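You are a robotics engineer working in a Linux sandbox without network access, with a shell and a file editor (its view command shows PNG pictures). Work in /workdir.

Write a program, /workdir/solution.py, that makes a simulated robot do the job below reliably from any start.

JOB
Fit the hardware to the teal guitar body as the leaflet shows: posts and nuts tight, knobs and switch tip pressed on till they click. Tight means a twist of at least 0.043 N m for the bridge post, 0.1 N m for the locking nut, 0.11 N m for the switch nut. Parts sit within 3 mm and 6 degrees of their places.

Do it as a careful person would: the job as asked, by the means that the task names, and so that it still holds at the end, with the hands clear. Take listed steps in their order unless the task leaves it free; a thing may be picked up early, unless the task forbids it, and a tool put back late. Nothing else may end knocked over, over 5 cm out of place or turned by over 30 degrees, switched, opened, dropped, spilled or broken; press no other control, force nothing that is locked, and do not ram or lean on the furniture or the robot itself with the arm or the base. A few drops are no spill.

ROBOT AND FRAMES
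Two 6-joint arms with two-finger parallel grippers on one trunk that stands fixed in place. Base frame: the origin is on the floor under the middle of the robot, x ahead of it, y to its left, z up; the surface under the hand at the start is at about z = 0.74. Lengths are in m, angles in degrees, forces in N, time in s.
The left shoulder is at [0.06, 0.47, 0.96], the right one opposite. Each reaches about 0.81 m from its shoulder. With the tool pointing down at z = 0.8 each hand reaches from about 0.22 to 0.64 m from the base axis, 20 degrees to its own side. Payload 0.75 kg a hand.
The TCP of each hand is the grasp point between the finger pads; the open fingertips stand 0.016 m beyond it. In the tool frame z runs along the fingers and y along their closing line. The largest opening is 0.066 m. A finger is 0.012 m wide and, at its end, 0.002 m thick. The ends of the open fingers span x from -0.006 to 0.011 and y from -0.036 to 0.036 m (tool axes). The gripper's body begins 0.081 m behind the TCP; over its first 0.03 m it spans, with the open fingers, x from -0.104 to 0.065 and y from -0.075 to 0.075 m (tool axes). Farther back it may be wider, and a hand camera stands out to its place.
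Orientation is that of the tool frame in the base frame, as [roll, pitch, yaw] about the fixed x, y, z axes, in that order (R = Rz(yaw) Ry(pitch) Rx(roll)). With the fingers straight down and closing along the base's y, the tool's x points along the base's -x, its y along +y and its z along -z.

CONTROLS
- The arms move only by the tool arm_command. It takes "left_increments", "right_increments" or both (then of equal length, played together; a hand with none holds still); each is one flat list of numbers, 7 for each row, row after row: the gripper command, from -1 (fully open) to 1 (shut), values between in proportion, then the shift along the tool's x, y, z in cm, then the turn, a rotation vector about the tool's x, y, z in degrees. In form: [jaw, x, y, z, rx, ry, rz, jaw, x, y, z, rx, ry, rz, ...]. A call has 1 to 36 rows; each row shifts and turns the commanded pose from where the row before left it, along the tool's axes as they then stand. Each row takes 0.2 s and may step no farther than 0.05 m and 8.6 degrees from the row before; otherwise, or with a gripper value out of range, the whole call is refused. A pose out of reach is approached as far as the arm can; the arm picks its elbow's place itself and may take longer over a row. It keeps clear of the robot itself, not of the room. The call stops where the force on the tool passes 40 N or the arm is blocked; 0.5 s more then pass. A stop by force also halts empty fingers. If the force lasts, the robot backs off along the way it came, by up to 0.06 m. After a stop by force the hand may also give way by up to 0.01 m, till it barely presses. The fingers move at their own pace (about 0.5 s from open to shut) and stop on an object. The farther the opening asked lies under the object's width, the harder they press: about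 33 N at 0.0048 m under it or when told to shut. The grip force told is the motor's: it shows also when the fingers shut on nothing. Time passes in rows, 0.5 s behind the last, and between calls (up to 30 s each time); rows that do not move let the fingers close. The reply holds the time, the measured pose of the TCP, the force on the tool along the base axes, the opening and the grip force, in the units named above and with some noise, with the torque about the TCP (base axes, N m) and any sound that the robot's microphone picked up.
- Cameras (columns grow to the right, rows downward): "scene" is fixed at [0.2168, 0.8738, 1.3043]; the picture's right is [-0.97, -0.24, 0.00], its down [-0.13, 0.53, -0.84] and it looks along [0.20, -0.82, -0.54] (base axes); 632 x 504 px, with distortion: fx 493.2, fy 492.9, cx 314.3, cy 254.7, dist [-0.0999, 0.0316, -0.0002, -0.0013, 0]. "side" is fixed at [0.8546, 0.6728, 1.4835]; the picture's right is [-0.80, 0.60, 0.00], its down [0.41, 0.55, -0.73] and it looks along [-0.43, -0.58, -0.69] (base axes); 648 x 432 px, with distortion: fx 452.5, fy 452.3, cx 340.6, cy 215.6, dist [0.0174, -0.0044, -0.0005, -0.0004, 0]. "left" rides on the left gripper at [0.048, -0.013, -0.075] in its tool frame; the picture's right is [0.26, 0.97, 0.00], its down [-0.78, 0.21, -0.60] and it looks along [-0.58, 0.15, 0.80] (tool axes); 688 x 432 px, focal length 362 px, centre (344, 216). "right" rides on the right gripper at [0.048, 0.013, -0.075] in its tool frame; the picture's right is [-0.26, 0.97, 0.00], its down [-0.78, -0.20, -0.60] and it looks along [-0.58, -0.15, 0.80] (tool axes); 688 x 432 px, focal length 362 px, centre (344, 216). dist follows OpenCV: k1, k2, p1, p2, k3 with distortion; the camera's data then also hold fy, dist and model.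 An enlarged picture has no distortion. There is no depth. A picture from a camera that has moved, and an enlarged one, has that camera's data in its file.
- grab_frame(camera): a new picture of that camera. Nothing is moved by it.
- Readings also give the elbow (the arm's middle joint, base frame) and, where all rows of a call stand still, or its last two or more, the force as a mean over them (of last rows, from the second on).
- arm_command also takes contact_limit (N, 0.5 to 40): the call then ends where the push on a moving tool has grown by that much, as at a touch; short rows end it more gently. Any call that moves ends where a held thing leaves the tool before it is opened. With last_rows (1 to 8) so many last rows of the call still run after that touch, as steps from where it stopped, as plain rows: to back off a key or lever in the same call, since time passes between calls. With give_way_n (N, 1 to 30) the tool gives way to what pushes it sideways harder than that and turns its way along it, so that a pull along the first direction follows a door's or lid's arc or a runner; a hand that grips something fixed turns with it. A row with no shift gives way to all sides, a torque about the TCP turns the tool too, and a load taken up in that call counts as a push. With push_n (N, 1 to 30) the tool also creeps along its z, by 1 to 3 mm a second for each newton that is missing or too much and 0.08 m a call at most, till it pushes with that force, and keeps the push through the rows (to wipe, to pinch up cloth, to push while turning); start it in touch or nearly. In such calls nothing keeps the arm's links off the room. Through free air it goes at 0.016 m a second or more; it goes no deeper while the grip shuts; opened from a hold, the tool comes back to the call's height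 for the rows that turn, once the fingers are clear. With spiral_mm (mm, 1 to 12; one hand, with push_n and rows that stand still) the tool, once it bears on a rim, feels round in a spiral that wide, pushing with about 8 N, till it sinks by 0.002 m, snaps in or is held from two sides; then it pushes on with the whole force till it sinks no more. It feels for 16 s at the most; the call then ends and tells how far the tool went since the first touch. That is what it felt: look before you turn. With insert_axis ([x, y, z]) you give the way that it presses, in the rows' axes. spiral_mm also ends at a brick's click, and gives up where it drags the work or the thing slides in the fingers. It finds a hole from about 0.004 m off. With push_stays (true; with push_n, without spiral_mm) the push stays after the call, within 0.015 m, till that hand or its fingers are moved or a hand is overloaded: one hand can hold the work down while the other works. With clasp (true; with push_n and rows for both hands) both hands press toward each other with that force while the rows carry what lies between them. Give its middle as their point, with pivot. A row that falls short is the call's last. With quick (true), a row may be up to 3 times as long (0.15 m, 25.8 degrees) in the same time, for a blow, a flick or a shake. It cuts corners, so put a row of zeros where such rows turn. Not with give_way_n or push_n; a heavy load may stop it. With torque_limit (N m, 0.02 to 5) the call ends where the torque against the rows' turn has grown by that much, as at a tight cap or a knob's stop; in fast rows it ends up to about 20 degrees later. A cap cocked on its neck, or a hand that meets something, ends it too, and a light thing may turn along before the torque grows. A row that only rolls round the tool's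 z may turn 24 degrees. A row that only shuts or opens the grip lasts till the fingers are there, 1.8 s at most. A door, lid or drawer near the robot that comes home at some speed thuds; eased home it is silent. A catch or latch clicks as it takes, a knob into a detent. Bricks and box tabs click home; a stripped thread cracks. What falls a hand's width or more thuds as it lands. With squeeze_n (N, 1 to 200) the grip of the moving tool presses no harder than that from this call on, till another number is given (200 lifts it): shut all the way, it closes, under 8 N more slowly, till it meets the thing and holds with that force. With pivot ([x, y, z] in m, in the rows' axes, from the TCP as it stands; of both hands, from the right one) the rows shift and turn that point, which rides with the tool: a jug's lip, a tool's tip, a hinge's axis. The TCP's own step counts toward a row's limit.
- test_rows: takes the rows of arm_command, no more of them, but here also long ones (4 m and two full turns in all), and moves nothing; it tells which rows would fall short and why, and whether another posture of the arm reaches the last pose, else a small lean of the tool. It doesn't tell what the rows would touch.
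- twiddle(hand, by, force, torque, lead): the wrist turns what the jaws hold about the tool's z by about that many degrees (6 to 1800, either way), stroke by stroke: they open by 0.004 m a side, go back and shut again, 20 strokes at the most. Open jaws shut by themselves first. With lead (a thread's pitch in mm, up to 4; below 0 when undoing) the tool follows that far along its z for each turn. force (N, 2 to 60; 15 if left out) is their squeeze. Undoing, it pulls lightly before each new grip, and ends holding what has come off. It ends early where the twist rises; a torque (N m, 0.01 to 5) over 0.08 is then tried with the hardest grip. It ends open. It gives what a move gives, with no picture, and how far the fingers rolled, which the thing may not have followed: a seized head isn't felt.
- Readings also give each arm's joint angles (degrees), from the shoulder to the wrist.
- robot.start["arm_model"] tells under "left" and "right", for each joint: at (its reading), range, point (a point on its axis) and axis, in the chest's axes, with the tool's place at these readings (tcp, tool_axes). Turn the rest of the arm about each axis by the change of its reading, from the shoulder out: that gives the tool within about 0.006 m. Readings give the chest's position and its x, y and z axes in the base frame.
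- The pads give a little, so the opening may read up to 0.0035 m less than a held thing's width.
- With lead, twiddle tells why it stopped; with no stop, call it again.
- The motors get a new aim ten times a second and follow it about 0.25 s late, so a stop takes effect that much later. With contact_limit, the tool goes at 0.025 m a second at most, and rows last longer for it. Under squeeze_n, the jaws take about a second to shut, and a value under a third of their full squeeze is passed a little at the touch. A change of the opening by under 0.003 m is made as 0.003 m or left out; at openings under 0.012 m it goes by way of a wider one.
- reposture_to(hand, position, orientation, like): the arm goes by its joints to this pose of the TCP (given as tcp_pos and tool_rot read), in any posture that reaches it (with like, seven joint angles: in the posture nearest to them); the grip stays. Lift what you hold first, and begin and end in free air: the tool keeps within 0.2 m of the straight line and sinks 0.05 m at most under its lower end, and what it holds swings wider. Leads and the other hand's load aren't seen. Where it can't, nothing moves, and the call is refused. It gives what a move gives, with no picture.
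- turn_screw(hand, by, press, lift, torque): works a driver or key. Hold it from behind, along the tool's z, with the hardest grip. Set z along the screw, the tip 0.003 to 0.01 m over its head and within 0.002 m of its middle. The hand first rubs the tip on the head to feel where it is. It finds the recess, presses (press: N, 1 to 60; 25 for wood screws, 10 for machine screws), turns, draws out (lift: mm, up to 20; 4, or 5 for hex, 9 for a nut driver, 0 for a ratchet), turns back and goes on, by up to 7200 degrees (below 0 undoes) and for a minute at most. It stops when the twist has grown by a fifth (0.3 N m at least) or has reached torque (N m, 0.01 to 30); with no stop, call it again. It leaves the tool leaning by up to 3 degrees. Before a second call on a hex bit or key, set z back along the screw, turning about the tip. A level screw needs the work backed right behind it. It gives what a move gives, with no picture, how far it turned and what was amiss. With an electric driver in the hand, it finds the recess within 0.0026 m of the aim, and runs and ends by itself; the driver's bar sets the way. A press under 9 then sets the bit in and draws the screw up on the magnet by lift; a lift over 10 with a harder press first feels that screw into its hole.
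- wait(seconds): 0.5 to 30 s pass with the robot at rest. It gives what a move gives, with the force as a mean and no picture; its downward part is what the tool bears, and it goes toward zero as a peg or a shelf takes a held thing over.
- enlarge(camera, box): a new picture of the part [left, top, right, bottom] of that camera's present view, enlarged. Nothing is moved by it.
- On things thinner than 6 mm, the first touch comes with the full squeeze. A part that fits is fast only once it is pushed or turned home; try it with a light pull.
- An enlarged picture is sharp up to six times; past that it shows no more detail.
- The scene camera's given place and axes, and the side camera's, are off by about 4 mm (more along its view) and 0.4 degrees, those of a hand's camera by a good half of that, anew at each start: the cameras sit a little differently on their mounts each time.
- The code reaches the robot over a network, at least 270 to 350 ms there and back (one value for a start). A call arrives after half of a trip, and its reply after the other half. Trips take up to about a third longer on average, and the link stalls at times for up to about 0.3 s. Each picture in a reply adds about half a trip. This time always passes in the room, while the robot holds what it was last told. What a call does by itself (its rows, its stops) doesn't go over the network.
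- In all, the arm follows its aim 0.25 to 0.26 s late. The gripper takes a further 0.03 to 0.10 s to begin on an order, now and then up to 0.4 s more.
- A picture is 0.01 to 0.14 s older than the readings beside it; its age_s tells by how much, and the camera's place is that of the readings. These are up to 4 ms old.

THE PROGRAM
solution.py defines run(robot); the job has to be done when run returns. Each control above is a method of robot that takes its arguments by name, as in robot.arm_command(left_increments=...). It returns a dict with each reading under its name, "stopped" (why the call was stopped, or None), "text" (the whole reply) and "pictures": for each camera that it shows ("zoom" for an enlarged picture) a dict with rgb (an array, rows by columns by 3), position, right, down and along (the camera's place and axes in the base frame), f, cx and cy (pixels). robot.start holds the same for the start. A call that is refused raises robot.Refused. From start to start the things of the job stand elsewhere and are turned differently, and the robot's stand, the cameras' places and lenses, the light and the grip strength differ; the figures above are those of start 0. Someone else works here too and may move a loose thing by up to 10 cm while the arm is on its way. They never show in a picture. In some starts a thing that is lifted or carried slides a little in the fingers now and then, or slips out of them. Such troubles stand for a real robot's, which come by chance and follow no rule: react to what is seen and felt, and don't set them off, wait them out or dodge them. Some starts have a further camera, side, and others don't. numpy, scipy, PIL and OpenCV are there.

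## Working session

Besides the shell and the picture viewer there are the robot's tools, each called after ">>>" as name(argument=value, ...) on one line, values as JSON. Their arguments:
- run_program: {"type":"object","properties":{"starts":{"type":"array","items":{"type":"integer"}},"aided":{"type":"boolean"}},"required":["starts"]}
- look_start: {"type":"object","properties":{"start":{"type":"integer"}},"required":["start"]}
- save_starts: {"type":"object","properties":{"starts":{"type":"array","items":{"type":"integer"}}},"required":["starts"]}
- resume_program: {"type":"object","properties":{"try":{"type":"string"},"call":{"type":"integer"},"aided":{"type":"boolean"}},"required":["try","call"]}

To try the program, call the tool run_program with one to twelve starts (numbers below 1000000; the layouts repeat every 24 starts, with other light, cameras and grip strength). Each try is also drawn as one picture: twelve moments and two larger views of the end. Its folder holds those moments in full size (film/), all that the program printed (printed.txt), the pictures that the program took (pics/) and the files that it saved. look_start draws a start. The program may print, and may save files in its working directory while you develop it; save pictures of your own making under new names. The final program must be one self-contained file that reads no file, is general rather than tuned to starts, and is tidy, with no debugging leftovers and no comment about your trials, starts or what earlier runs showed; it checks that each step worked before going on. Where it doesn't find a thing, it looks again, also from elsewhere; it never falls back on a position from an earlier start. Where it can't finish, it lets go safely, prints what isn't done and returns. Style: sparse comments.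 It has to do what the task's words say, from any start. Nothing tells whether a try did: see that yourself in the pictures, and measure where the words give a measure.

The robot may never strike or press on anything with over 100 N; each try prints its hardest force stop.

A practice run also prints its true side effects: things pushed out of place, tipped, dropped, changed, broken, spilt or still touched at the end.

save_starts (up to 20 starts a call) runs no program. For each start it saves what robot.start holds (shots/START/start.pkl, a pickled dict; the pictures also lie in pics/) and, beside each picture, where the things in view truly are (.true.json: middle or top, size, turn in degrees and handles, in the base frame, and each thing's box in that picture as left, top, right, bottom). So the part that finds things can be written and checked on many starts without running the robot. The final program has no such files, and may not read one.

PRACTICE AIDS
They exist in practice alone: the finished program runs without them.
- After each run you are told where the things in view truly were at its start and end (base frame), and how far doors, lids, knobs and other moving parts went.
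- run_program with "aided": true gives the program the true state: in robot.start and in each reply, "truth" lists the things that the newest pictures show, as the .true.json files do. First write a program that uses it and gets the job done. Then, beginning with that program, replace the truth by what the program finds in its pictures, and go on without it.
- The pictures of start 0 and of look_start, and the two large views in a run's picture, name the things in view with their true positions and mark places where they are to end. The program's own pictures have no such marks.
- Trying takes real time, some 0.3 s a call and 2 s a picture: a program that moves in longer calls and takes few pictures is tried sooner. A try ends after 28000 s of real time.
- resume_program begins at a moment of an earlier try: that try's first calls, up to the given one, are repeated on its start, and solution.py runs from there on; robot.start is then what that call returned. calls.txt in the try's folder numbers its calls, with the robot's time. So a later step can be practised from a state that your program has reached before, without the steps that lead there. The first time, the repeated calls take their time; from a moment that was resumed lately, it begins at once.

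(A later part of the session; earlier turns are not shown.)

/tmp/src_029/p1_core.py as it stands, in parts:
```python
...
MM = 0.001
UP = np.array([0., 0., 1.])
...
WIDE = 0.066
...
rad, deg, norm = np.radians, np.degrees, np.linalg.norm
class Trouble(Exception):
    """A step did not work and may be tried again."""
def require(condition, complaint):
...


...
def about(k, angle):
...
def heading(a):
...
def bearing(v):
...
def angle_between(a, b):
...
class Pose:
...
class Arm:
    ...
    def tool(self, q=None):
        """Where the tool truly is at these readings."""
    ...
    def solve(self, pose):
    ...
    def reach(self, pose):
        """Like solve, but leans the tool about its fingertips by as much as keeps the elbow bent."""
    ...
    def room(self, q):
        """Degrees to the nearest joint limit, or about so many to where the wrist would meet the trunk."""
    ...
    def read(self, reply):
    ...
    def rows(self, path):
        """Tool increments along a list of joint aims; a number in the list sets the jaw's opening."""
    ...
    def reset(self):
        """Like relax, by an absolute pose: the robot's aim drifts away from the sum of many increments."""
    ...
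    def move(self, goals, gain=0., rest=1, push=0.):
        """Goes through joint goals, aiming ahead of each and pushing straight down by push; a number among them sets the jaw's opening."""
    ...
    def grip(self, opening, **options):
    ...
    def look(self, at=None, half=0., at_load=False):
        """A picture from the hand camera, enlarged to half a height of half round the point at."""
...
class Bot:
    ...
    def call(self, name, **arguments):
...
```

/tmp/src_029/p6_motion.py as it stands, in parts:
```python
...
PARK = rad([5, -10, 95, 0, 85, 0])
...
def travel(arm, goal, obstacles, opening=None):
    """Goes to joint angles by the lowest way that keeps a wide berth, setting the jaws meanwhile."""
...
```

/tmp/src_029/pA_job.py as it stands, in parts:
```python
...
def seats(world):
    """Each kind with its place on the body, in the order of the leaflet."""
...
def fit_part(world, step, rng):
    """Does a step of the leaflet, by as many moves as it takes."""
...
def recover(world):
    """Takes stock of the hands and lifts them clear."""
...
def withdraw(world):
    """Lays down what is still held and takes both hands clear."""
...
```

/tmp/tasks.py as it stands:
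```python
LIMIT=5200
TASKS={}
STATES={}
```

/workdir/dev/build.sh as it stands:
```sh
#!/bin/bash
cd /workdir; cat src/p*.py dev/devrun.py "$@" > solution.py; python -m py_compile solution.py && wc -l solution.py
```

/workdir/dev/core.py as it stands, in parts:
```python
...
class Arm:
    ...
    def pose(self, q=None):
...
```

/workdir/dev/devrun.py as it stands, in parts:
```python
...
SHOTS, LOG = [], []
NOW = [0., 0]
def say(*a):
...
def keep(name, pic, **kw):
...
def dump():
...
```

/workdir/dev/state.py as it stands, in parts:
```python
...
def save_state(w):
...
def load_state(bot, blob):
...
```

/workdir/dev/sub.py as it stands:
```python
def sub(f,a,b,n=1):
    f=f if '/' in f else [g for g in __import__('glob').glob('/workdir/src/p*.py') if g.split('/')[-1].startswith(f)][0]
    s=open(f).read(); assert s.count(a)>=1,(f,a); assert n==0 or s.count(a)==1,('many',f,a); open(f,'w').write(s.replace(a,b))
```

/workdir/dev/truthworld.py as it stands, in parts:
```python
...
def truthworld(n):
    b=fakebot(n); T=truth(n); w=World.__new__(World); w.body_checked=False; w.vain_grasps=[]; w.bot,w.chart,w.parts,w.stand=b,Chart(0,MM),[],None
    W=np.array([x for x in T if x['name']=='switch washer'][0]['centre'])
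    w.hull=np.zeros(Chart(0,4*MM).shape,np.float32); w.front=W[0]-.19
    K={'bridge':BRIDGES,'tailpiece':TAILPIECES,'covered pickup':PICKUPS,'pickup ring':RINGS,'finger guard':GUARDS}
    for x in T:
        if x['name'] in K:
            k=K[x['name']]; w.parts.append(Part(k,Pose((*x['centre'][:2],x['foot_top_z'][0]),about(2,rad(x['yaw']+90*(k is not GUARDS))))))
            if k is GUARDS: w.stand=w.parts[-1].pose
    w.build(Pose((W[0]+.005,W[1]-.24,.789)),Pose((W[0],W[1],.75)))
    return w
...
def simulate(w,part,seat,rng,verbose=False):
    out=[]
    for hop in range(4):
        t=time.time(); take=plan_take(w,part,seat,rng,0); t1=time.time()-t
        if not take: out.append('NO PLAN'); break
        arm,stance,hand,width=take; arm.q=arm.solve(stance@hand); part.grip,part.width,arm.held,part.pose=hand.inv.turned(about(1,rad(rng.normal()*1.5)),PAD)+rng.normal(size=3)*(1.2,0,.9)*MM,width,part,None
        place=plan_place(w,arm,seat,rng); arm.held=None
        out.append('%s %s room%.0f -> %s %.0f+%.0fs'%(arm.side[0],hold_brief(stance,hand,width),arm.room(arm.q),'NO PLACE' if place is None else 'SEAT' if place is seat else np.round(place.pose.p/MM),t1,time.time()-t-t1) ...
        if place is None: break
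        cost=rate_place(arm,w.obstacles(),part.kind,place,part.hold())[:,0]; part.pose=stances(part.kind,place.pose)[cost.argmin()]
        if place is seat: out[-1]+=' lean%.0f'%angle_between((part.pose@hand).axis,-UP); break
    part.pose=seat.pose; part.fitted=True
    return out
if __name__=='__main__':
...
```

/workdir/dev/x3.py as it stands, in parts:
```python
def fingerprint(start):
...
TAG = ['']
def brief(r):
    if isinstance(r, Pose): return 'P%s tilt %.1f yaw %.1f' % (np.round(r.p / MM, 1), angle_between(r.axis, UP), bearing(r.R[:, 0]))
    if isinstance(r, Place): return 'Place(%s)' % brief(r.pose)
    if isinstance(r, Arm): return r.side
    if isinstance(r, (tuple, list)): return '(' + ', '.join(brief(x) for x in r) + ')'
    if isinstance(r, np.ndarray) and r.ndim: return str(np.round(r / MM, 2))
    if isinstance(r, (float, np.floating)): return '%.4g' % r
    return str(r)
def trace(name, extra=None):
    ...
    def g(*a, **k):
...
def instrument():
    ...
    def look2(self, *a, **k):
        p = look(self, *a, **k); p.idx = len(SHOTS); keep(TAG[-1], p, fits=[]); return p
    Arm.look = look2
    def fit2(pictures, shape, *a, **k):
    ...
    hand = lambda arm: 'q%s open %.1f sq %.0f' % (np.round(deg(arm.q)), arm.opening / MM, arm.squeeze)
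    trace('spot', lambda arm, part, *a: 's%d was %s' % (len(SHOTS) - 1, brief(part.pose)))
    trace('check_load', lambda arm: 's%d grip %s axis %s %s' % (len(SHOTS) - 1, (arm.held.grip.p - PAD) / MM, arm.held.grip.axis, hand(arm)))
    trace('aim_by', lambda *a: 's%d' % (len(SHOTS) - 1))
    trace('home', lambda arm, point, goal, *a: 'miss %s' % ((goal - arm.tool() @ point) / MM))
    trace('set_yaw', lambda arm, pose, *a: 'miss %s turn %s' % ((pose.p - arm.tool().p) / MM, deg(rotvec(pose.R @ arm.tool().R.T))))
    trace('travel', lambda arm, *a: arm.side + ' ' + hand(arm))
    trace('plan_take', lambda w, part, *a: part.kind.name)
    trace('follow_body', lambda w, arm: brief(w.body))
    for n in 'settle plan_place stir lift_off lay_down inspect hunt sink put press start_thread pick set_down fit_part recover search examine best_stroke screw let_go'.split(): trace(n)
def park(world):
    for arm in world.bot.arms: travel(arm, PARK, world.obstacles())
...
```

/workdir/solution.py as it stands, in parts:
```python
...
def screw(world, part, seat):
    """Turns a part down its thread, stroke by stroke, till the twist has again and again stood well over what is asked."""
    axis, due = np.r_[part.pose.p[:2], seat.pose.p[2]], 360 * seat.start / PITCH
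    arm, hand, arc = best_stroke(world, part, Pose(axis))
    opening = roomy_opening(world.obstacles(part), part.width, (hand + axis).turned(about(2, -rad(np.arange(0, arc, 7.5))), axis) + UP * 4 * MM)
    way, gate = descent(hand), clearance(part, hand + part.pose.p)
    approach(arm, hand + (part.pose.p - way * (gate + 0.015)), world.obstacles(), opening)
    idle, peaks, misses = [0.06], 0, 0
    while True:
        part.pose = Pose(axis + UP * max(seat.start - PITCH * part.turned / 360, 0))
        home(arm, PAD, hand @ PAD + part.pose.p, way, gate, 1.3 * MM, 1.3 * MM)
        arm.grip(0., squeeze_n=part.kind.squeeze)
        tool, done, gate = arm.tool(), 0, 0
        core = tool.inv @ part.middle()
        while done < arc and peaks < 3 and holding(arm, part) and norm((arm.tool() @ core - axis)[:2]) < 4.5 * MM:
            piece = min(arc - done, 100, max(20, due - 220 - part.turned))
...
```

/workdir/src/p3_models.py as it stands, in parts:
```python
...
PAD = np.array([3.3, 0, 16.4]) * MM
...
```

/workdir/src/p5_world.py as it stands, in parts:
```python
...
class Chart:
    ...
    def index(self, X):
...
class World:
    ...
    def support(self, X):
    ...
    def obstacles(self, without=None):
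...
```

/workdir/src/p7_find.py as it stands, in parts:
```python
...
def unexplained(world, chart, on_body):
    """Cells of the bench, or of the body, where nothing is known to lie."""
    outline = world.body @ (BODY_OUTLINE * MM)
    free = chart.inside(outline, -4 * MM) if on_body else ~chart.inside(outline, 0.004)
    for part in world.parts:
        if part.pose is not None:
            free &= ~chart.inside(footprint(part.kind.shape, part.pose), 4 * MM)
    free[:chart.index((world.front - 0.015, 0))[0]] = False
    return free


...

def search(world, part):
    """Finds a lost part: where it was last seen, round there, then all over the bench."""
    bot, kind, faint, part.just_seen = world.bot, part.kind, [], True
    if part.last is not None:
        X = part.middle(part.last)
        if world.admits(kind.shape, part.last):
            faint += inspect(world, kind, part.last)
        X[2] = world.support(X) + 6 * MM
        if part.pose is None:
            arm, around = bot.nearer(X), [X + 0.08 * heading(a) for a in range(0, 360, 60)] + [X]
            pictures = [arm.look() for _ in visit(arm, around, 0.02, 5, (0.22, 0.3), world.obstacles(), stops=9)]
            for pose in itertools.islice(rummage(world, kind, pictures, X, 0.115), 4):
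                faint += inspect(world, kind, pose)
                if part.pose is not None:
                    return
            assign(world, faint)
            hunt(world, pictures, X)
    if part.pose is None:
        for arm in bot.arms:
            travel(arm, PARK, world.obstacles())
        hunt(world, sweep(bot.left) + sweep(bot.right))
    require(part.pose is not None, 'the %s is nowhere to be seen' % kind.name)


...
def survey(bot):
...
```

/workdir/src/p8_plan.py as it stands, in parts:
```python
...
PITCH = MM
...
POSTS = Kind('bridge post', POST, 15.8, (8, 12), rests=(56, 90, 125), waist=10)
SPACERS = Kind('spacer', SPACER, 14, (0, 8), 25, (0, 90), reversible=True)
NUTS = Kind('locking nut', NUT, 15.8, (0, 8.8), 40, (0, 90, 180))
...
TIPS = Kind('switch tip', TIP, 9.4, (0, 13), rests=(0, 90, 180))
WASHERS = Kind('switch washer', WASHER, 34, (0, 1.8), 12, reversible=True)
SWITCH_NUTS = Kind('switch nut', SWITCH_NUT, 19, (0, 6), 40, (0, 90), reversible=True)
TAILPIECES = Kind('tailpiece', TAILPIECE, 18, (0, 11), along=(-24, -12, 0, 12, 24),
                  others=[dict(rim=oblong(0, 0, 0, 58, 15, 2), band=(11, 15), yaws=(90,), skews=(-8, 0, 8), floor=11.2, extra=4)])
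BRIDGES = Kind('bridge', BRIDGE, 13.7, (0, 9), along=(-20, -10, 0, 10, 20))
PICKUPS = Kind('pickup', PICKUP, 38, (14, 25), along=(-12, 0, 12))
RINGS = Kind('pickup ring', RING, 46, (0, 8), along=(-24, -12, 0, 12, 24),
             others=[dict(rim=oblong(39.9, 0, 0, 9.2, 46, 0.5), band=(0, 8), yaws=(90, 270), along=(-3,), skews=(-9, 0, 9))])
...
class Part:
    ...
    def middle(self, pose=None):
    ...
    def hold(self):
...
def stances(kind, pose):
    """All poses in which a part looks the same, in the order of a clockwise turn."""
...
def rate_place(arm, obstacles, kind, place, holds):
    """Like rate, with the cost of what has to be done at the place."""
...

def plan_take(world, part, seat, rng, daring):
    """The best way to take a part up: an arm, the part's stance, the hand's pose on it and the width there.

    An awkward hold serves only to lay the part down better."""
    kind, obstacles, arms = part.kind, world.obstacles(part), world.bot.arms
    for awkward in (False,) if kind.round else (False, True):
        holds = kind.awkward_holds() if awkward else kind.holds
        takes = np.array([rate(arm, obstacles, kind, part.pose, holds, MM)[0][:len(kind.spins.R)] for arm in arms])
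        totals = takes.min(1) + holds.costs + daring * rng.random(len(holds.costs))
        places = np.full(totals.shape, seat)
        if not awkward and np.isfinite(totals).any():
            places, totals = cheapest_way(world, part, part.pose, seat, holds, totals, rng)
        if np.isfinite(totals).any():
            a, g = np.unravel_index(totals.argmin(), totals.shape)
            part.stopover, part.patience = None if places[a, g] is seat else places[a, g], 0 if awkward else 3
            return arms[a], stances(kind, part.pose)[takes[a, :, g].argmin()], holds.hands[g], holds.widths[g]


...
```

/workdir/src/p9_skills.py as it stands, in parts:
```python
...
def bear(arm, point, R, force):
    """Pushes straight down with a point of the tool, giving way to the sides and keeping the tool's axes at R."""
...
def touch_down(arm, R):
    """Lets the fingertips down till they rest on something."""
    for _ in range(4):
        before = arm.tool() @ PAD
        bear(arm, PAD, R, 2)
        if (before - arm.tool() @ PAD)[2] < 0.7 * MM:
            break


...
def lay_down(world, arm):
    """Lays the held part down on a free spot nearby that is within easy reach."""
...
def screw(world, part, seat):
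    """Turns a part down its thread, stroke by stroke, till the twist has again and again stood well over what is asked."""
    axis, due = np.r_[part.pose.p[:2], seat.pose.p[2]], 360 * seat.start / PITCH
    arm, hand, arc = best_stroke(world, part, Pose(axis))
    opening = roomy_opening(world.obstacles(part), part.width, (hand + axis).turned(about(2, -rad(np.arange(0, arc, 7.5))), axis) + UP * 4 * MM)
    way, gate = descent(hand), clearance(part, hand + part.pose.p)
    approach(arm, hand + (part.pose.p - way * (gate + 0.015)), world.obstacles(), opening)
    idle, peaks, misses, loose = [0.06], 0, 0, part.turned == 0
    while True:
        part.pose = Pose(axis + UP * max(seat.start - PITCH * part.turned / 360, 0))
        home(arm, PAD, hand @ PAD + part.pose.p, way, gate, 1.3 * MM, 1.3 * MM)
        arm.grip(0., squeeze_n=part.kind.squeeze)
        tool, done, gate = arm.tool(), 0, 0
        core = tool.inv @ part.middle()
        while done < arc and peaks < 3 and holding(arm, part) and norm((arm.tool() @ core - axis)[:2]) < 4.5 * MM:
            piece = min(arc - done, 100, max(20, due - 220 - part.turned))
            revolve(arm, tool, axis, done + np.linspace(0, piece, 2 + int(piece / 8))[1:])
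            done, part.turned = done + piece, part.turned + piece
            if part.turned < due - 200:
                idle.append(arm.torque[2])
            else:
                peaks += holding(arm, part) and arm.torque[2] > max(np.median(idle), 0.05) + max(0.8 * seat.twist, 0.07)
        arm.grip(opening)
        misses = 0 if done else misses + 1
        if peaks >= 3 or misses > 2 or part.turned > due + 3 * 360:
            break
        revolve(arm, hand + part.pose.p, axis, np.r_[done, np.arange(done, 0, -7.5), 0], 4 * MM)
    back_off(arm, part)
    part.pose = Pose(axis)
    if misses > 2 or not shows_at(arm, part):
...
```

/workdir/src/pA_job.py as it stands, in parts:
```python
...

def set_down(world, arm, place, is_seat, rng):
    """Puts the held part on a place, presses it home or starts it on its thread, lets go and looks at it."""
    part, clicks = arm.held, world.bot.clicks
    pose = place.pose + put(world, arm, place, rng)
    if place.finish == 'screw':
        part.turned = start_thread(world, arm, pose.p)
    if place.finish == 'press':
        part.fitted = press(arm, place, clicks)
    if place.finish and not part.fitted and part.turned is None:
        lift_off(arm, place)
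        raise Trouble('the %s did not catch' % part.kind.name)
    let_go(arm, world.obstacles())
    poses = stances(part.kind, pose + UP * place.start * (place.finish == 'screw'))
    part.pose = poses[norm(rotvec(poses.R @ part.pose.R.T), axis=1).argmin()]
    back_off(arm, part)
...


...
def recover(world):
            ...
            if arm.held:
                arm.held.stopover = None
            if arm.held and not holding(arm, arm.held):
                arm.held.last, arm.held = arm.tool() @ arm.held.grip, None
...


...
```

```bash
cd /workdir; cat > /tmp/e3.py <<'EOF'
exec(open('/workdir/dev/sub.py').read())
sub('p9',"idle, peaks, misses, loose = [0.06], 0, 0, part.turned == 0","idle, peaks, misses = [0.06], 0, 0")
sub('p9',"np.linspace(0, piece, 2 + int(piece / 8))[1:])","np.linspace(0, piece, 2 + int(piece / 8))[1:], push=3 * (part.turned < 60))")
sub('p9',"max(np.median(idle), 0.05)","np.clip(np.median(idle), 0.05, 0.1)")
sub('p7',"""    require(part.pose is not None, 'the %s is nowhere to be seen' % kind.name)
""","""    if part.pose is None:
        world.vain_grasps.clear()
        raise Trouble('the %s is nowhere to be seen' % kind.name)
""")
sub('pA',"""def set_down(""","""def on_thread(part, seat):
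    \"\"\"If a part stands on its thread, about how many degrees it has been turned down.\"\"\"
    offset = part.middle() - part.middle(seat.pose)
    upright = angle_between(stances(part.kind, part.pose).axis, UP).min() < 12
    if seat.finish == 'screw' and upright and norm(offset[:2]) < 3 * MM and offset[2] < seat.start + 2.5 * MM:
        return 360 * max(seat.start - offset[2], 0) / PITCH


def set_down(""")
sub('pA',"""            search(world, part)
""","""            search(world, part)
            part.turned = on_thread(part, seat) if part.patience > 0 else None
            part.patience -= 1
""")
sub('pA',"plan_take(world, part, seat, rng, daring)\n","plan_take(world, part, seat, rng, daring + 0.15 * max(part.moved - 2, 0))\n")
sub('pA',"""                arm.held.stopover = None
""","""                arm.held.stopover, arm.held.patience = None, arm.held.patience - 1
""")
sub('/workdir/dev/truthworld.py',"w.bot,w.chart","w.vain_grasps=[]; w.bot,w.chart",0) if 'vain' not in open('/workdir/dev/truthworld.py').read() else None
sub('/workdir/dev/truthworld.py',"""        if place is None: break
""","""        if place is None:
            arm.held=part; G=[]; globals().update(approach=lambda a,p,o,*k:G.append(p+UP*-.02),sink=lambda *a:0,let_go=lambda *a:0,back_off=lambda *a:0); t=time.time()
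            lay_down(w,arm); arm.held=None; part.pose=G[0]@part.grip; out[-1]+=' laid %s tilt%.0f lean%.0f room%.0f %.0fs'%(np.round(part.pose.p/MM),angle_between(part.pose.axis,UP),angle_between(G[0].axis,-UP),arm.room(arm.solve(G[0])),time.time()-t)
            part.pose=Pose((*part.pose.p[:2],w.support(part.pose.p)),about(2,rad(bearing(part.pose.R[:,0])))); continue
""")
EOF
python /tmp/e3.py; time OMP_NUM_THREADS=1 python dev/truthworld.py 20 12 0 1 2 3 > /tmp/a.txt 2>&1 & OMP_NUM_THREADS=1 python dev/truthworld.py 4 5 6 7 8 9 > /tmp/b.txt 2>&1; wait; cat /tmp/a.txt /tmp/b.txt
```

```text
20 tailpiece d0.723 ang87 r lean45 roll0 skew-90 w58.0 at[-0. -2. 15.] room6 -> NO PLACE 6+0s laid [ 580. -440.  741.] tilt1 lean45 room18 3s | r lean30 roll0 skew0 w18.0 at[24.  0.  5.] room28 -> SEAT 0+0s lean30
1 tailpiece d0.664 ang72 r lean38 roll0 skew32 w31.0 at[-1.  2.  6.] room6 -> NO PLACE 6+0s laid [ 516. -255.  742.] tilt6 lean40 room20 4s | r lean0 roll0 skew0 w18.0 at[0. 0. 2.] room24 -> [324.   0. 740.] 1+0s | l lean0 roll0 skew0 w18.0 at[0. 0. 2.] room18 -> SEAT 0+0s lean0
3 finger guard d0.663 ang44 r lean38 roll0 skew0 w43.8 at[-0.  0.  1.] room6 -> SEAT 0+0s lean38
9 tailpiece d0.711 ang19 r lean38 roll0 skew0 w18.0 at[25.  0.  7.] room9 -> [324.   0. 740.] 1+0s | l lean0 roll0 skew0 w18.0 at[0. 0. 2.] room18 -> SEAT 0+0s lean0
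real	1m15.697s
user	1m10.825s
sys	0m3.891s
```

```bash
cd /workdir; cat dev/devrun.py; cat dev/dry.py
```

```text
# ---- dev harness
import pickle, time, traceback
np.set_printoptions(precision=2, suppress=True, linewidth=200)
CAL = {18: ([0.23,0.35,-0.19,0.05,0.00,-2.76,1.92,-0.90,0.45,-0.06,-0.17,0.08],[0.26,0.06,0.08,-1.54,0.74,0.15,5.41,1.06,-2.84,0.08,0.02,0.01])}
OUT = open('out.txt', 'w')
SHOTS, LOG = [], []
NOW = [0., 0]
def say(*a):
    print('[%d %.0fs]' % (NOW[1], NOW[0]), *a, file=OUT, flush=True)
def setcal(b, n):
    for arm, c in zip(b.arms, CAL[n]):
        arm.offset = rad(c[:6]); arm.mount = np.r_[np.array(c[6:9]) / 1000, rad(c[9:])]
def keep(name, pic, **kw):
    cv2.imwrite('s%03d_%s.jpg' % (len(SHOTS), name), pic.rgb[:, :, ::-1], [cv2.IMWRITE_JPEG_QUALITY, 97])
    SHOTS.append(dict(name=name, p=pic.pose.p, R=pic.pose.R, f=pic.f, c=pic.c, q=pic.q, side=pic.arm.side, opening=pic.opening, tool=(pic.tool.p, pic.tool.R), call=NOW[1], fingers=pic.fingers, **kw))
    return pic
_call = Bot.call
def call(self, name, **kw):
    aims = [a.aim.copy() for a in self.arms]
    r = _call(self, name, **kw)
    NOW[1] += 1
    NOW[0] = r.get('clock', NOW[0])
    LOG.append(dict(name=name, kw=kw, r={k: v for k, v in r.items() if k not in ('pictures',)}, aims=aims, qs=[a.q.copy() for a in self.arms], n=NOW[1]))
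    extra = [l for l in r.get('text', '').split('\n') if l and not l.startswith(('clock', 'left_', 'right_', 'chest', 'truth')) and 'joints allow' not in l]
    if extra and name not in ('enlarge', 'grab_frame'): say('   >>', name, ' | '.join(extra)[:400])
    return r
Bot.call = call
def dump():
    pickle.dump(LOG, open('log.pkl', 'wb')); pickle.dump(SHOTS, open('shots.pkl', 'wb'))
def run(robot):
    try:
        main(robot)
    except Exception:
        say(traceback.format_exc())
    finally:
        dump()
# kinematic dry run of solution.py: dry.py START
import sys,os,pickle,numpy as np
os.makedirs('/tmp/dry%s'%sys.argv[1],exist_ok=True); os.chdir('/tmp/dry%s'%sys.argv[1])
exec(compile(open('/workdir/solution.py').read(),'/workdir/solution.py','exec'))
class Robot:
    class Refused(Exception): pass
    def __init__(s,n):
        s.start=pickle.load(open('/workdir/shots/%d/start.pkl'%n,'rb')); s.t=0; s.b=Bot(s); s.open={'left':.066,'right':.066}
        s.cmd={a.side:a.forward(a.q) for a in s.b.arms}
    def settle(s,a):
        aim=a.inverse(s.cmd[a.side]); d,u=a.lags(a.q); a.q=aim-np.clip(aim-a.q,d,u)
    def reply(s,stopped=None,text=''):
        r=dict(clock=s.t,stopped=stopped,text=text)
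        for a in s.b.arms:
            P=a.forward(a.q); k=a.side+'_'
            r.update({k+'joint angles':np.insert(deg(a.q),2,0),k+'tool_rot':Rotation.from_matrix(P.R).as_euler('xyz',degrees=True),k+'tcp_pos':P.p,k+'opening':s.open[a.side],k+'grip_force':0,k+'contact_force':[0,0,0],k+'torque':[0,0,.25 if CUR[0] and (CUR[0].turned or 0)>1650 else .05]})
        return r
    def arm_command(s,**k):
        for a in s.b.arms:
            for row in np.reshape(k.get(a.side+'_increments',[]),(-1,7)):
                s.cmd[a.side]=s.cmd[a.side]@Pose(row[1:4]/100,turn(rad(row[4:]))); s.settle(a); s.t+=.2
                s.open[a.side]=(1-row[0])/2*.066 or CUR[0].width
        s.t+=.9; return s.reply('torque' if 'torque_limit' in k and np.random.rand()<.3 else None,'heard: snap' if CUR[0] and CUR[0].kind in (KNOBS,TIPS) and np.random.rand()<.3 else '')
    def reposture_to(s,hand,position,orientation,like):
        s.cmd[hand]=Pose(position,Rotation.from_euler('xyz',orientation,degrees=True).as_matrix()); s.settle(getattr(s.b,hand)); s.t+=1.2; return s.reply()
    def pic(s,camera):
        a=getattr(s.b,camera); P=a.forward(a.q)@a.lens; s.t+=.55
        return dict(rgb=np.random.randint(100,110,(432,688,3)).astype(np.uint8),position=P.p,right=P.R[:,0],down=P.R[:,1],along=P.R[:,2],f=1000,cx=344,cy=216)
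    def grab_frame(s,camera): return dict(pictures={camera:s.pic(camera)})
    def enlarge(s,camera,box): return dict(pictures={'zoom':s.pic(camera)})
CUR=[None]; plan0=plan_take; fit00=fit; TQ=[0]
def plan_take(w,part,*a): CUR[0]=part; return plan0(w,part,*a)
def fit(p,shape,pose,*a,**k): fit00(p,shape,pose,*a,**k); return pose,.8,1.
def slide(p,shape,pose,*a): return 1,pose
st0=start_thread
def start_thread(w,arm,*a): st0(w,arm,*a); return 90
run(Robot(int(sys.argv[1])))
```

```bash
cd /workdir; python - <<'EOF'
s=open('dev/x3.py').read()
a=s.index('def park(world)')
s=s[:a]+'''class Done(Exception): pass
GROUPS = [(POSTS, BRIDGES), (SPACERS, TAILPIECES, NUTS), (PICKUPS, RINGS), (WASHERS, SWITCH_NUTS, TIPS)]
DEADLINE, DROP = [1e9], [0]
def name_of(kind): return [k for k, v in globals().items() if v is kind][0]
def dropping(rng):
    play0, set_down0 = Arm.play, set_down
    def play(self, path, **o):
        if not (DROP[0] == 2 and self.held): return play0(self, path, **o)
        DROP[0] = 0; rows = self.rows(path); n = int(np.clip(len(rows) * rng.uniform(0.45, 0.9), 3, 36)); rows = rows[:n]
        for r in rows[-2:]: r[0] = float(1 - 2 * min(self.opening + 0.02, WIDE) / WIDE)
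        self.bot.call('arm_command', **{self.side + '_increments': np.ravel(rows).tolist()}); self.reset(); self.grip(0.)
        say('DROPPED', self.held.kind.name, brief(self.tool() @ self.held.grip)); return dict(stopped='dropped')
    def set_down2(world, arm, place, is_seat, rng):
        if not is_seat: return set_down0(world, arm, place, is_seat, rng)
        if not DROP[0]: raise Done
        part = arm.held; cost = rate_place(arm, world.obstacles(), part.kind, place, part.hold())[:, 0]
        goal = stances(part.kind, place.pose)[cost.argmin()] @ part.grip.inv + UP * (place.clear + 0.025) + heading(rng.uniform(0, 360)) * 0.03
        DROP[0] = 2; travel(arm, arm.reach(goal), world.obstacles())
    Arm.play = play; globals()['set_down'] = set_down2
def drop_loop(world, rng):
    dropping(rng); steps = list({kind: i for i, (kind, _) in reversed(list(enumerate(seats(world))))}.items())
    steps += [s for s in steps if s[0] in (TAILPIECES, BRIDGES)]
    for i in rng.permutation(len(steps)):
        kind, step = steps[i]
        for trial in range(2):
            t = NOW[0]; DEADLINE[0] = t + 480; DROP[0] = 1; say('=====', name_of(kind), 'drop')
            try: fit_part(world, step, rng); say('RESULT', name_of(kind), 'fitted?', round(NOW[0] - t)); break
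            except Done: say('RESULT', name_of(kind), 'ok', round(NOW[0] - t))
            except (Trouble, TimeoutError) as e: say('RESULT', name_of(kind), 'FAILED', round(NOW[0] - t), e); break
            finally: open('state_%d.bin' % NOW[1], 'wb').write(save_state(world)); dump()
            if NOW[0] > LIMIT - 300: break
        DEADLINE[0] = 1e9; DROP[0] = 0
        for arm in world.bot.arms:
            if arm.held:
                try: part = arm.held; lay_down(world, arm); part.fitted = True
                except Trouble: recover(world)
        for part in world.parts:
            if part.kind is kind: part.fitted = False; part.moved = 0
            if part.kind is kind and part.pose is None: part.hidden = True
        if NOW[0] > LIMIT - 300: break
def main(robot):
    bot = Bot(robot); key = fingerprint(robot.start); n, tasks = TASKS.get(key, (-1, ['ALL']))
    instrument()
    if n in STATES:
        world = load_state(bot, base64.b64decode(STATES[n]))
        if 'resume' in tasks:
            for arm, jaw, aim, bias in zip(bot.arms, *[world.saved[k] for k in ('jaw', 'aim', 'bias')]): arm.jaw, arm.aim, arm.bias = jaw, aim, bias
        else:
            for arm in bot.arms: arm.reset(); arm.move([PARK])
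    else:
        TAG.append('survey'); world = survey(bot); TAG.pop(); open('state.bin', 'wb').write(save_state(world))
        for p in world.parts: say(p.kind.name, None if p.pose is None else (p.middle() / MM, round(angle_between(p.pose.axis, UP))))
    rng = np.random.default_rng(0); call0 = Bot.call
    def limited(self, name, **kw):
        if NOW[0] > min(LIMIT, DEADLINE[0]) and name in ('enlarge', 'grab_frame'): raise TimeoutError
        return call0(self, name, **kw)
    Bot.call = limited; skip = []
    if 'DROPS' in tasks: drop_loop(world, np.random.default_rng(n + LIMIT))
    for step in range(20):
        try: kind, seat = next(itertools.islice(seats(world), step, None))
        except Exception: break
        name = name_of(kind)
        if (tasks.count(name) or 'ALL' in tasks) and kind not in skip and NOW[0] < LIMIT:
            if name in tasks: tasks.remove(name)
            say('=====', name); t = NOW[0]; DEADLINE[0] = t + 750
            try: fit_part(world, step, rng); say('RESULT', name, 'ok', round(NOW[0] - t))
            except (Trouble, TimeoutError) as e:
                say('RESULT', name, 'FAILED', round(NOW[0] - t), e); DEADLINE[0] = 1e9; withdraw(world)
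                skip += [kind] + [k for g in GROUPS if kind in g for k in g[g.index(kind):]]
            open('state_%d.bin' % NOW[1], 'wb').write(save_state(world)); dump()
    withdraw(world)
    import resource; r = resource.getrusage(resource.RUSAGE_SELF); say('USAGE', r.ru_maxrss // 1024, 'MB', round(r.ru_utime + r.ru_stime), 's')
'''
s=s.replace("""        for part in world.parts:
            if part.kind is kind: part.fitted = False; part.moved = 0
            if part.kind is kind and part.pose is None: part.hidden = True
""","""        for part in world.parts:
            if part.kind is kind and part.pose is None and part.last is not None: part.pose = part.last
            if part.kind is kind: part.fitted = False; part.moved = 0
""")
s=s.replace("p.idx = len(SHOTS); keep(TAG[-1], p, fits=[]); return p","\n        if TAG[-1] != 'take_bearings': p.idx = len(SHOTS); keep(TAG[-1], p, fits=[])\n        return p").replace("p = look(self, *a, **k); \n","p = look(self, *a, **k)\n")
s=s.replace("'settle plan_place","'take_bearings touch_down settle plan_place")
s=s.replace("""    trace('follow_body'""","""    ass = assign
    def assign2(world, found):
        before = [p for p in world.parts if p.pose is None]; ass(world, found)
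        say('      assign', len(found), 'top', [(k.name, round(m)) for m, p, k in sorted(found, key=lambda f: -f[0])[:2]], '->', [(p.kind.name, brief(Pose(p.middle(), p.pose.R))) for p in before if p.pose is not None])
    globals()['assign'] = assign2
    trace('follow_body'""")
s=s.replace("def brief(r):\n","def brief(r):\n    if isinstance(r, Kind): return r.name\n")
open('dev/x3.py','w').write(s)
EOF
python dev/mk.py 3300 dev/x3.py 18:ALL; time OMP_NUM_THREADS=1 python dev/dry.py 18; grep "RESULT\|TROUBLE\|Error\|line" /tmp/dry18/out.txt | head -40; tail -3 /tmp/dry18/out.txt
```

```text
2656 solution.py
the switch washer is nowhere to be seen; trying again
the switch washer is nowhere to be seen; trying again
the switch washer is nowhere to be seen; trying again
the switch washer is nowhere to be seen; trying again
[164 322s] RESULT POSTS ok 314
[281 583s] RESULT POSTS ok 261
[309 630s] RESULT SPACERS ok 46
[336 671s] RESULT SPACERS ok 41
[364 720s] RESULT TAILPIECES ok 49
[491 982s] RESULT NUTS ok 262
[603 1222s] RESULT NUTS ok 240
[629 1265s] RESULT BRIDGES ok 44
[653 1306s] RESULT PICKUPS ok 41
[678 1345s] RESULT PICKUPS ok 39
[703 1385s] RESULT RINGS ok 40
[756 1483s] RESULT RINGS ok 98
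[805 1569s] RESULT GUARDS ok 85
[945 1808s]   search TROUBLE the switch washer is nowhere to be seen
[1035 1962s]   search TROUBLE the switch washer is nowhere to be seen
[1127 2120s]   search TROUBLE the switch washer is nowhere to be seen
[1222 2285s]   search TROUBLE the switch washer is nowhere to be seen
[1242 2330s] RESULT WASHERS FAILED 761 
[1268 2370s] RESULT KNOBS ok 36
[1293 2409s] RESULT KNOBS ok 39
[1318 2448s] RESULT KNOBS ok 39
[1344 2489s] RESULT KNOBS ok 41
[1345 2494s]    >> arm_command heard: snap
[1345 2494s] travel 5s  left q[  5. -10.  95.   0.  85.  -0.] open 38.8 sq 0
[1345 2494s] USAGE 421 MB 172 s
real	2m43.554s
user	2m47.569s
sys	0m4.158s
```

```bash
cd /workdir; awk '{n=substr($1,2)+0} n>=805 && n<=860' /tmp/dry18/out.txt | grep -v "nudge\|travel" | cut -c1-220 | head -40; awk '{n=substr($1,2)+0} n>=703 && n<=805' /tmp/dry18/out.txt | grep  "plan_\|lay" | cut -c1-260 | head -40
```

```text
[805 1569s]     spot 0s (P[ 414.6 -133.2  797. ] tilt 0.0 yaw -90.1, 0.8) s85 was P[ 414.6 -133.2  797. ] tilt 0.0 yaw -90.1
[805 1569s]   set_down 22s  
[805 1569s] fit_part 85s  
[805 1569s] RESULT GUARDS ok 85
[805 1569s] ===== WASHERS
[805 1569s]   plan_take 0s (left, P[484.  213.  756.8] tilt 0.0 yaw -30.0, P[ 6.   0.  16.5] tilt 180.0 yaw 180.0, 0.034) switch washer
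[809 1577s]     spot 0s (P[484.  213.  756.8] tilt 0.0 yaw -30.0, 0.8) s86 was P[484.  213.  756.8] tilt 0.0 yaw -30.0
[810 1580s]     set_yaw 2s  miss [-0.  0. -0.] turn [ 0.  0. -0.]
[812 1583s]     home 3s  miss [ 0.01 -0.    0.02]
[815 1586s]     check_load 0s 0.8 s87 grip [ 2.69  0.   -0.92] axis [ 0. -0. -1.] q[31. 40. 79. -0. 61.  4.] open 34.0 sq 0
[815 1586s]   pick 17s  
[815 1586s]   plan_place 0s Place(P[404.   0. 789.] tilt 0.0 yaw 0.0) 
[817 1594s]       aim_by 8s [0. 0. 0.] s87
[818 1594s]       check_load 0s 0.8 s88 grip [ 2.69 -0.   -0.92] axis [ 0.  0. -1.] q[  55.   54.   47.   -0.   78. -137.] open 34.0 sq 0
[819 1597s]       set_yaw 2s  miss [ 0.  0. -0.] turn [ 0. -0. -0.]
[821 1599s]       home 3s  miss [ 0.03 -0.04 -0.13]
[822 1601s]       sink 1s  
[822 1601s]     put 15s [0. 0. 0.] 
[823 1602s]     let_go 1s  
[825 1604s]     spot 0s (P[404.   0. 789.] tilt 0.0 yaw 165.0, 0.8) s89 was P[404.   0. 789.] tilt 0.0 yaw 165.0
[825 1604s]   set_down 18s  
[825 1604s]   plan_take 0s (right, P[404.   0. 789.] tilt 0.0 yaw -180.0, P[ 3.3  0.  16.5] tilt 180.0 yaw 180.0, 0.034) switch washer
[829 1617s]     spot 0s (P[404.   0. 789.] tilt 0.0 yaw -180.0, 0.8) s90 was P[404.   0. 789.] tilt 0.0 yaw -180.0
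[830 1620s]     set_yaw 2s  miss [-0. -0. -0.] turn [-0.  0.  0.]
[832 1623s]     home 3s  miss [-0.01 -0.01 -0.06]
[833 1624s]           bear 2.0 got [-0.88 -1.22 -4.48] z 784.7 turn [-0.33  0.24 -0.  ] F [0 0 0] lead [ 0.06 -0.51 -0.13  0.01 -0.22  0.03]
[834 1625s]           bear 2.0 got [-0.9  -1.24 -4.46] z 780.3 turn [-0.33  0.24 -0.  ] F [0 0 0] lead [ 0.06 -2.33 -0.13  0.01 -0.22  0.03]
[835 1627s]           bear 2.0 got [-0.92 -1.26 -4.44] z 775.8 turn [-0.33  0.24 -0.  ] F [0 0 0] lead [ 0.06 -2.33 -0.13  0.01 -0.22  0.03]
[836 1628s]           bear 2.0 got [-0.93 -1.29 -4.42] z 771.4 turn [-0.33  0.24 -0.  ] F [0 0 0] lead [ 0.06 -2.32 -0.13  0.01 -0.22  0.03]
[836 1628s]     touch_down 5s  
[839 1631s]     check_load 0s 0.8 s91 grip [  3.55  -0.   -17.68] axis [-0.  0. -1.] q[  54.   56.   46.    2.   78. -126.] open 34.0 sq 0
[839 1631s]   pick 27s  
[839 1631s]   plan_place 0s  
[847 1643s]     sink 8s  
[848 1644s]     let_go 1s  
[849 1647s]   lay_down 16s  
[703 1385s]   plan_take 0s (right, P[ 618.6 -554.8  739.3] tilt 0.0 yaw 153.7, P[39.9 -6.7 18.8] tilt 157.5 yaw 90.0, 0.0092) pickup ring
[713 1401s]   plan_place 0s  
[723 1417s]   lay_down 16s  
[731 1436s]   plan_take 0s (right, P[ 580.2 -535.4  741.9] tilt 3.3 yaw 150.6, P[31.2  0.  18.2] tilt 165.0 yaw 180.0, 0.046) pickup ring
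[742 1461s]   plan_place 0s Place(P[ 488.5 -169.3  789. ] tilt 0.0 yaw -0.1) 
[756 1483s]   plan_take 0s (right, P[ 709.3 -402.5  755.1] tilt 0.0 yaw -83.9, P[-0.9 -0.1 14.7] tilt 135.0 yaw -40.0, 0.06048) finger guard
[766 1501s]   plan_place 0s  
[776 1517s]   lay_down 17s  
[782 1530s]   plan_take 0s (right, P[ 575.9 -403.7  742.6] tilt 0.2 yaw -80.1, P[-3.3  0.5 15.9] tilt 180.0 yaw -0.0, 0.04317) finger guard
[791 1547s]   plan_place 0s Place(P[ 414.6 -133.2  797. ] tilt 0.0 yaw -90.1) 
[805 1569s]   plan_take 0s (left, P[484.  213.  756.8] tilt 0.0 yaw -30.0, P[ 6.   0.  16.5] tilt 180.0 yaw 180.0, 0.034) switch washer
```

```bash
cd /workdir; python - <<'EOF'
exec(open('/workdir/dev/sub.py').read())
sub('p9',"""    for _ in range(4):
        before = arm.tool() @ PAD
        bear(arm, PAD, R, 2)
        if (before - arm.tool() @ PAD)[2] < 0.7 * MM:
            break
""","""    before = arm.tool() @ PAD
    bear(arm, PAD, R, 2)
    if (before - arm.tool() @ PAD)[2] > 1.5 * MM:
        bear(arm, PAD, R, 2)
""")
EOF
python dev/mk.py 1500 dev/x3.py 18:DROPS; (timeout 200 env OMP_NUM_THREADS=1 python dev/dry.py 18 | tail -3); grep "RESULT\|DROPPED\|Error\|line" /tmp/dry18/out.txt | head -20; tail -3 /tmp/dry18/out.txt | cut -c1-200
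```

```text
2655 solution.py
[17 29s] DROPPED spacer P[480.9 137.1 837.2] tilt 0.6 yaw -81.0
[19 33s] RESULT SPACERS ok 25
[22 37s] DROPPED spacer P[499.9  16.  839.2] tilt 0.0 yaw -45.0
[24 41s] RESULT SPACERS ok 8
[49 87s] DROPPED tailpiece P[ 540.1 -114.2  887.7] tilt 7.2 yaw 157.6
[51 90s] RESULT TAILPIECES ok 33
[54 95s] DROPPED tailpiece P[511.6  27.9 855.3] tilt 1.8 yaw 176.9
[56 99s] RESULT TAILPIECES ok 8
[103 187s] DROPPED bridge post P[558.8 -26.2 836.2] tilt 1.8 yaw 89.9
[105 191s] RESULT POSTS ok 75
[108 195s] DROPPED bridge post P[507.2 -49.1 816.6] tilt 0.0 yaw 90.0
[110 199s] RESULT POSTS ok 8
[156 282s] DROPPED switch tip P[ 554.9 -182.9  838.7] tilt 0.8 yaw 37.5
[158 285s] RESULT TIPS ok 69
[161 289s] DROPPED switch tip P[ 534.5 -233.1  835. ] tilt 0.0 yaw 30.0
[163 293s] RESULT TIPS ok 8
[186 331s] DROPPED pickup P[518.7 -84.5 866.3] tilt 5.0 yaw -0.2
[188 335s] RESULT PICKUPS ok 26
[191 339s] DROPPED pickup P[505.1 -51.1 840.6] tilt 1.7 yaw 0.0
[193 343s] RESULT PICKUPS ok 8
[433 810s]       assign 7 top [('finger guard', 157), ('finger guard', 154)] -> [('finger guard', 'P[ 455.7 -491.9  762.8] tilt 140.0 yaw -119.9')]
[433 810s]     inspect 14s ((156.7, P[ 454.8 -491.5  761.6] tilt 40.0 yaw -119.9, finger guard), (153.5, P[ 456.5 -492.4  763.9] tilt 140.0 yaw -119.9, finger guard), (115, P[ 469.8 -504.5  752.3] til
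[433 810s]   search 14s  
```

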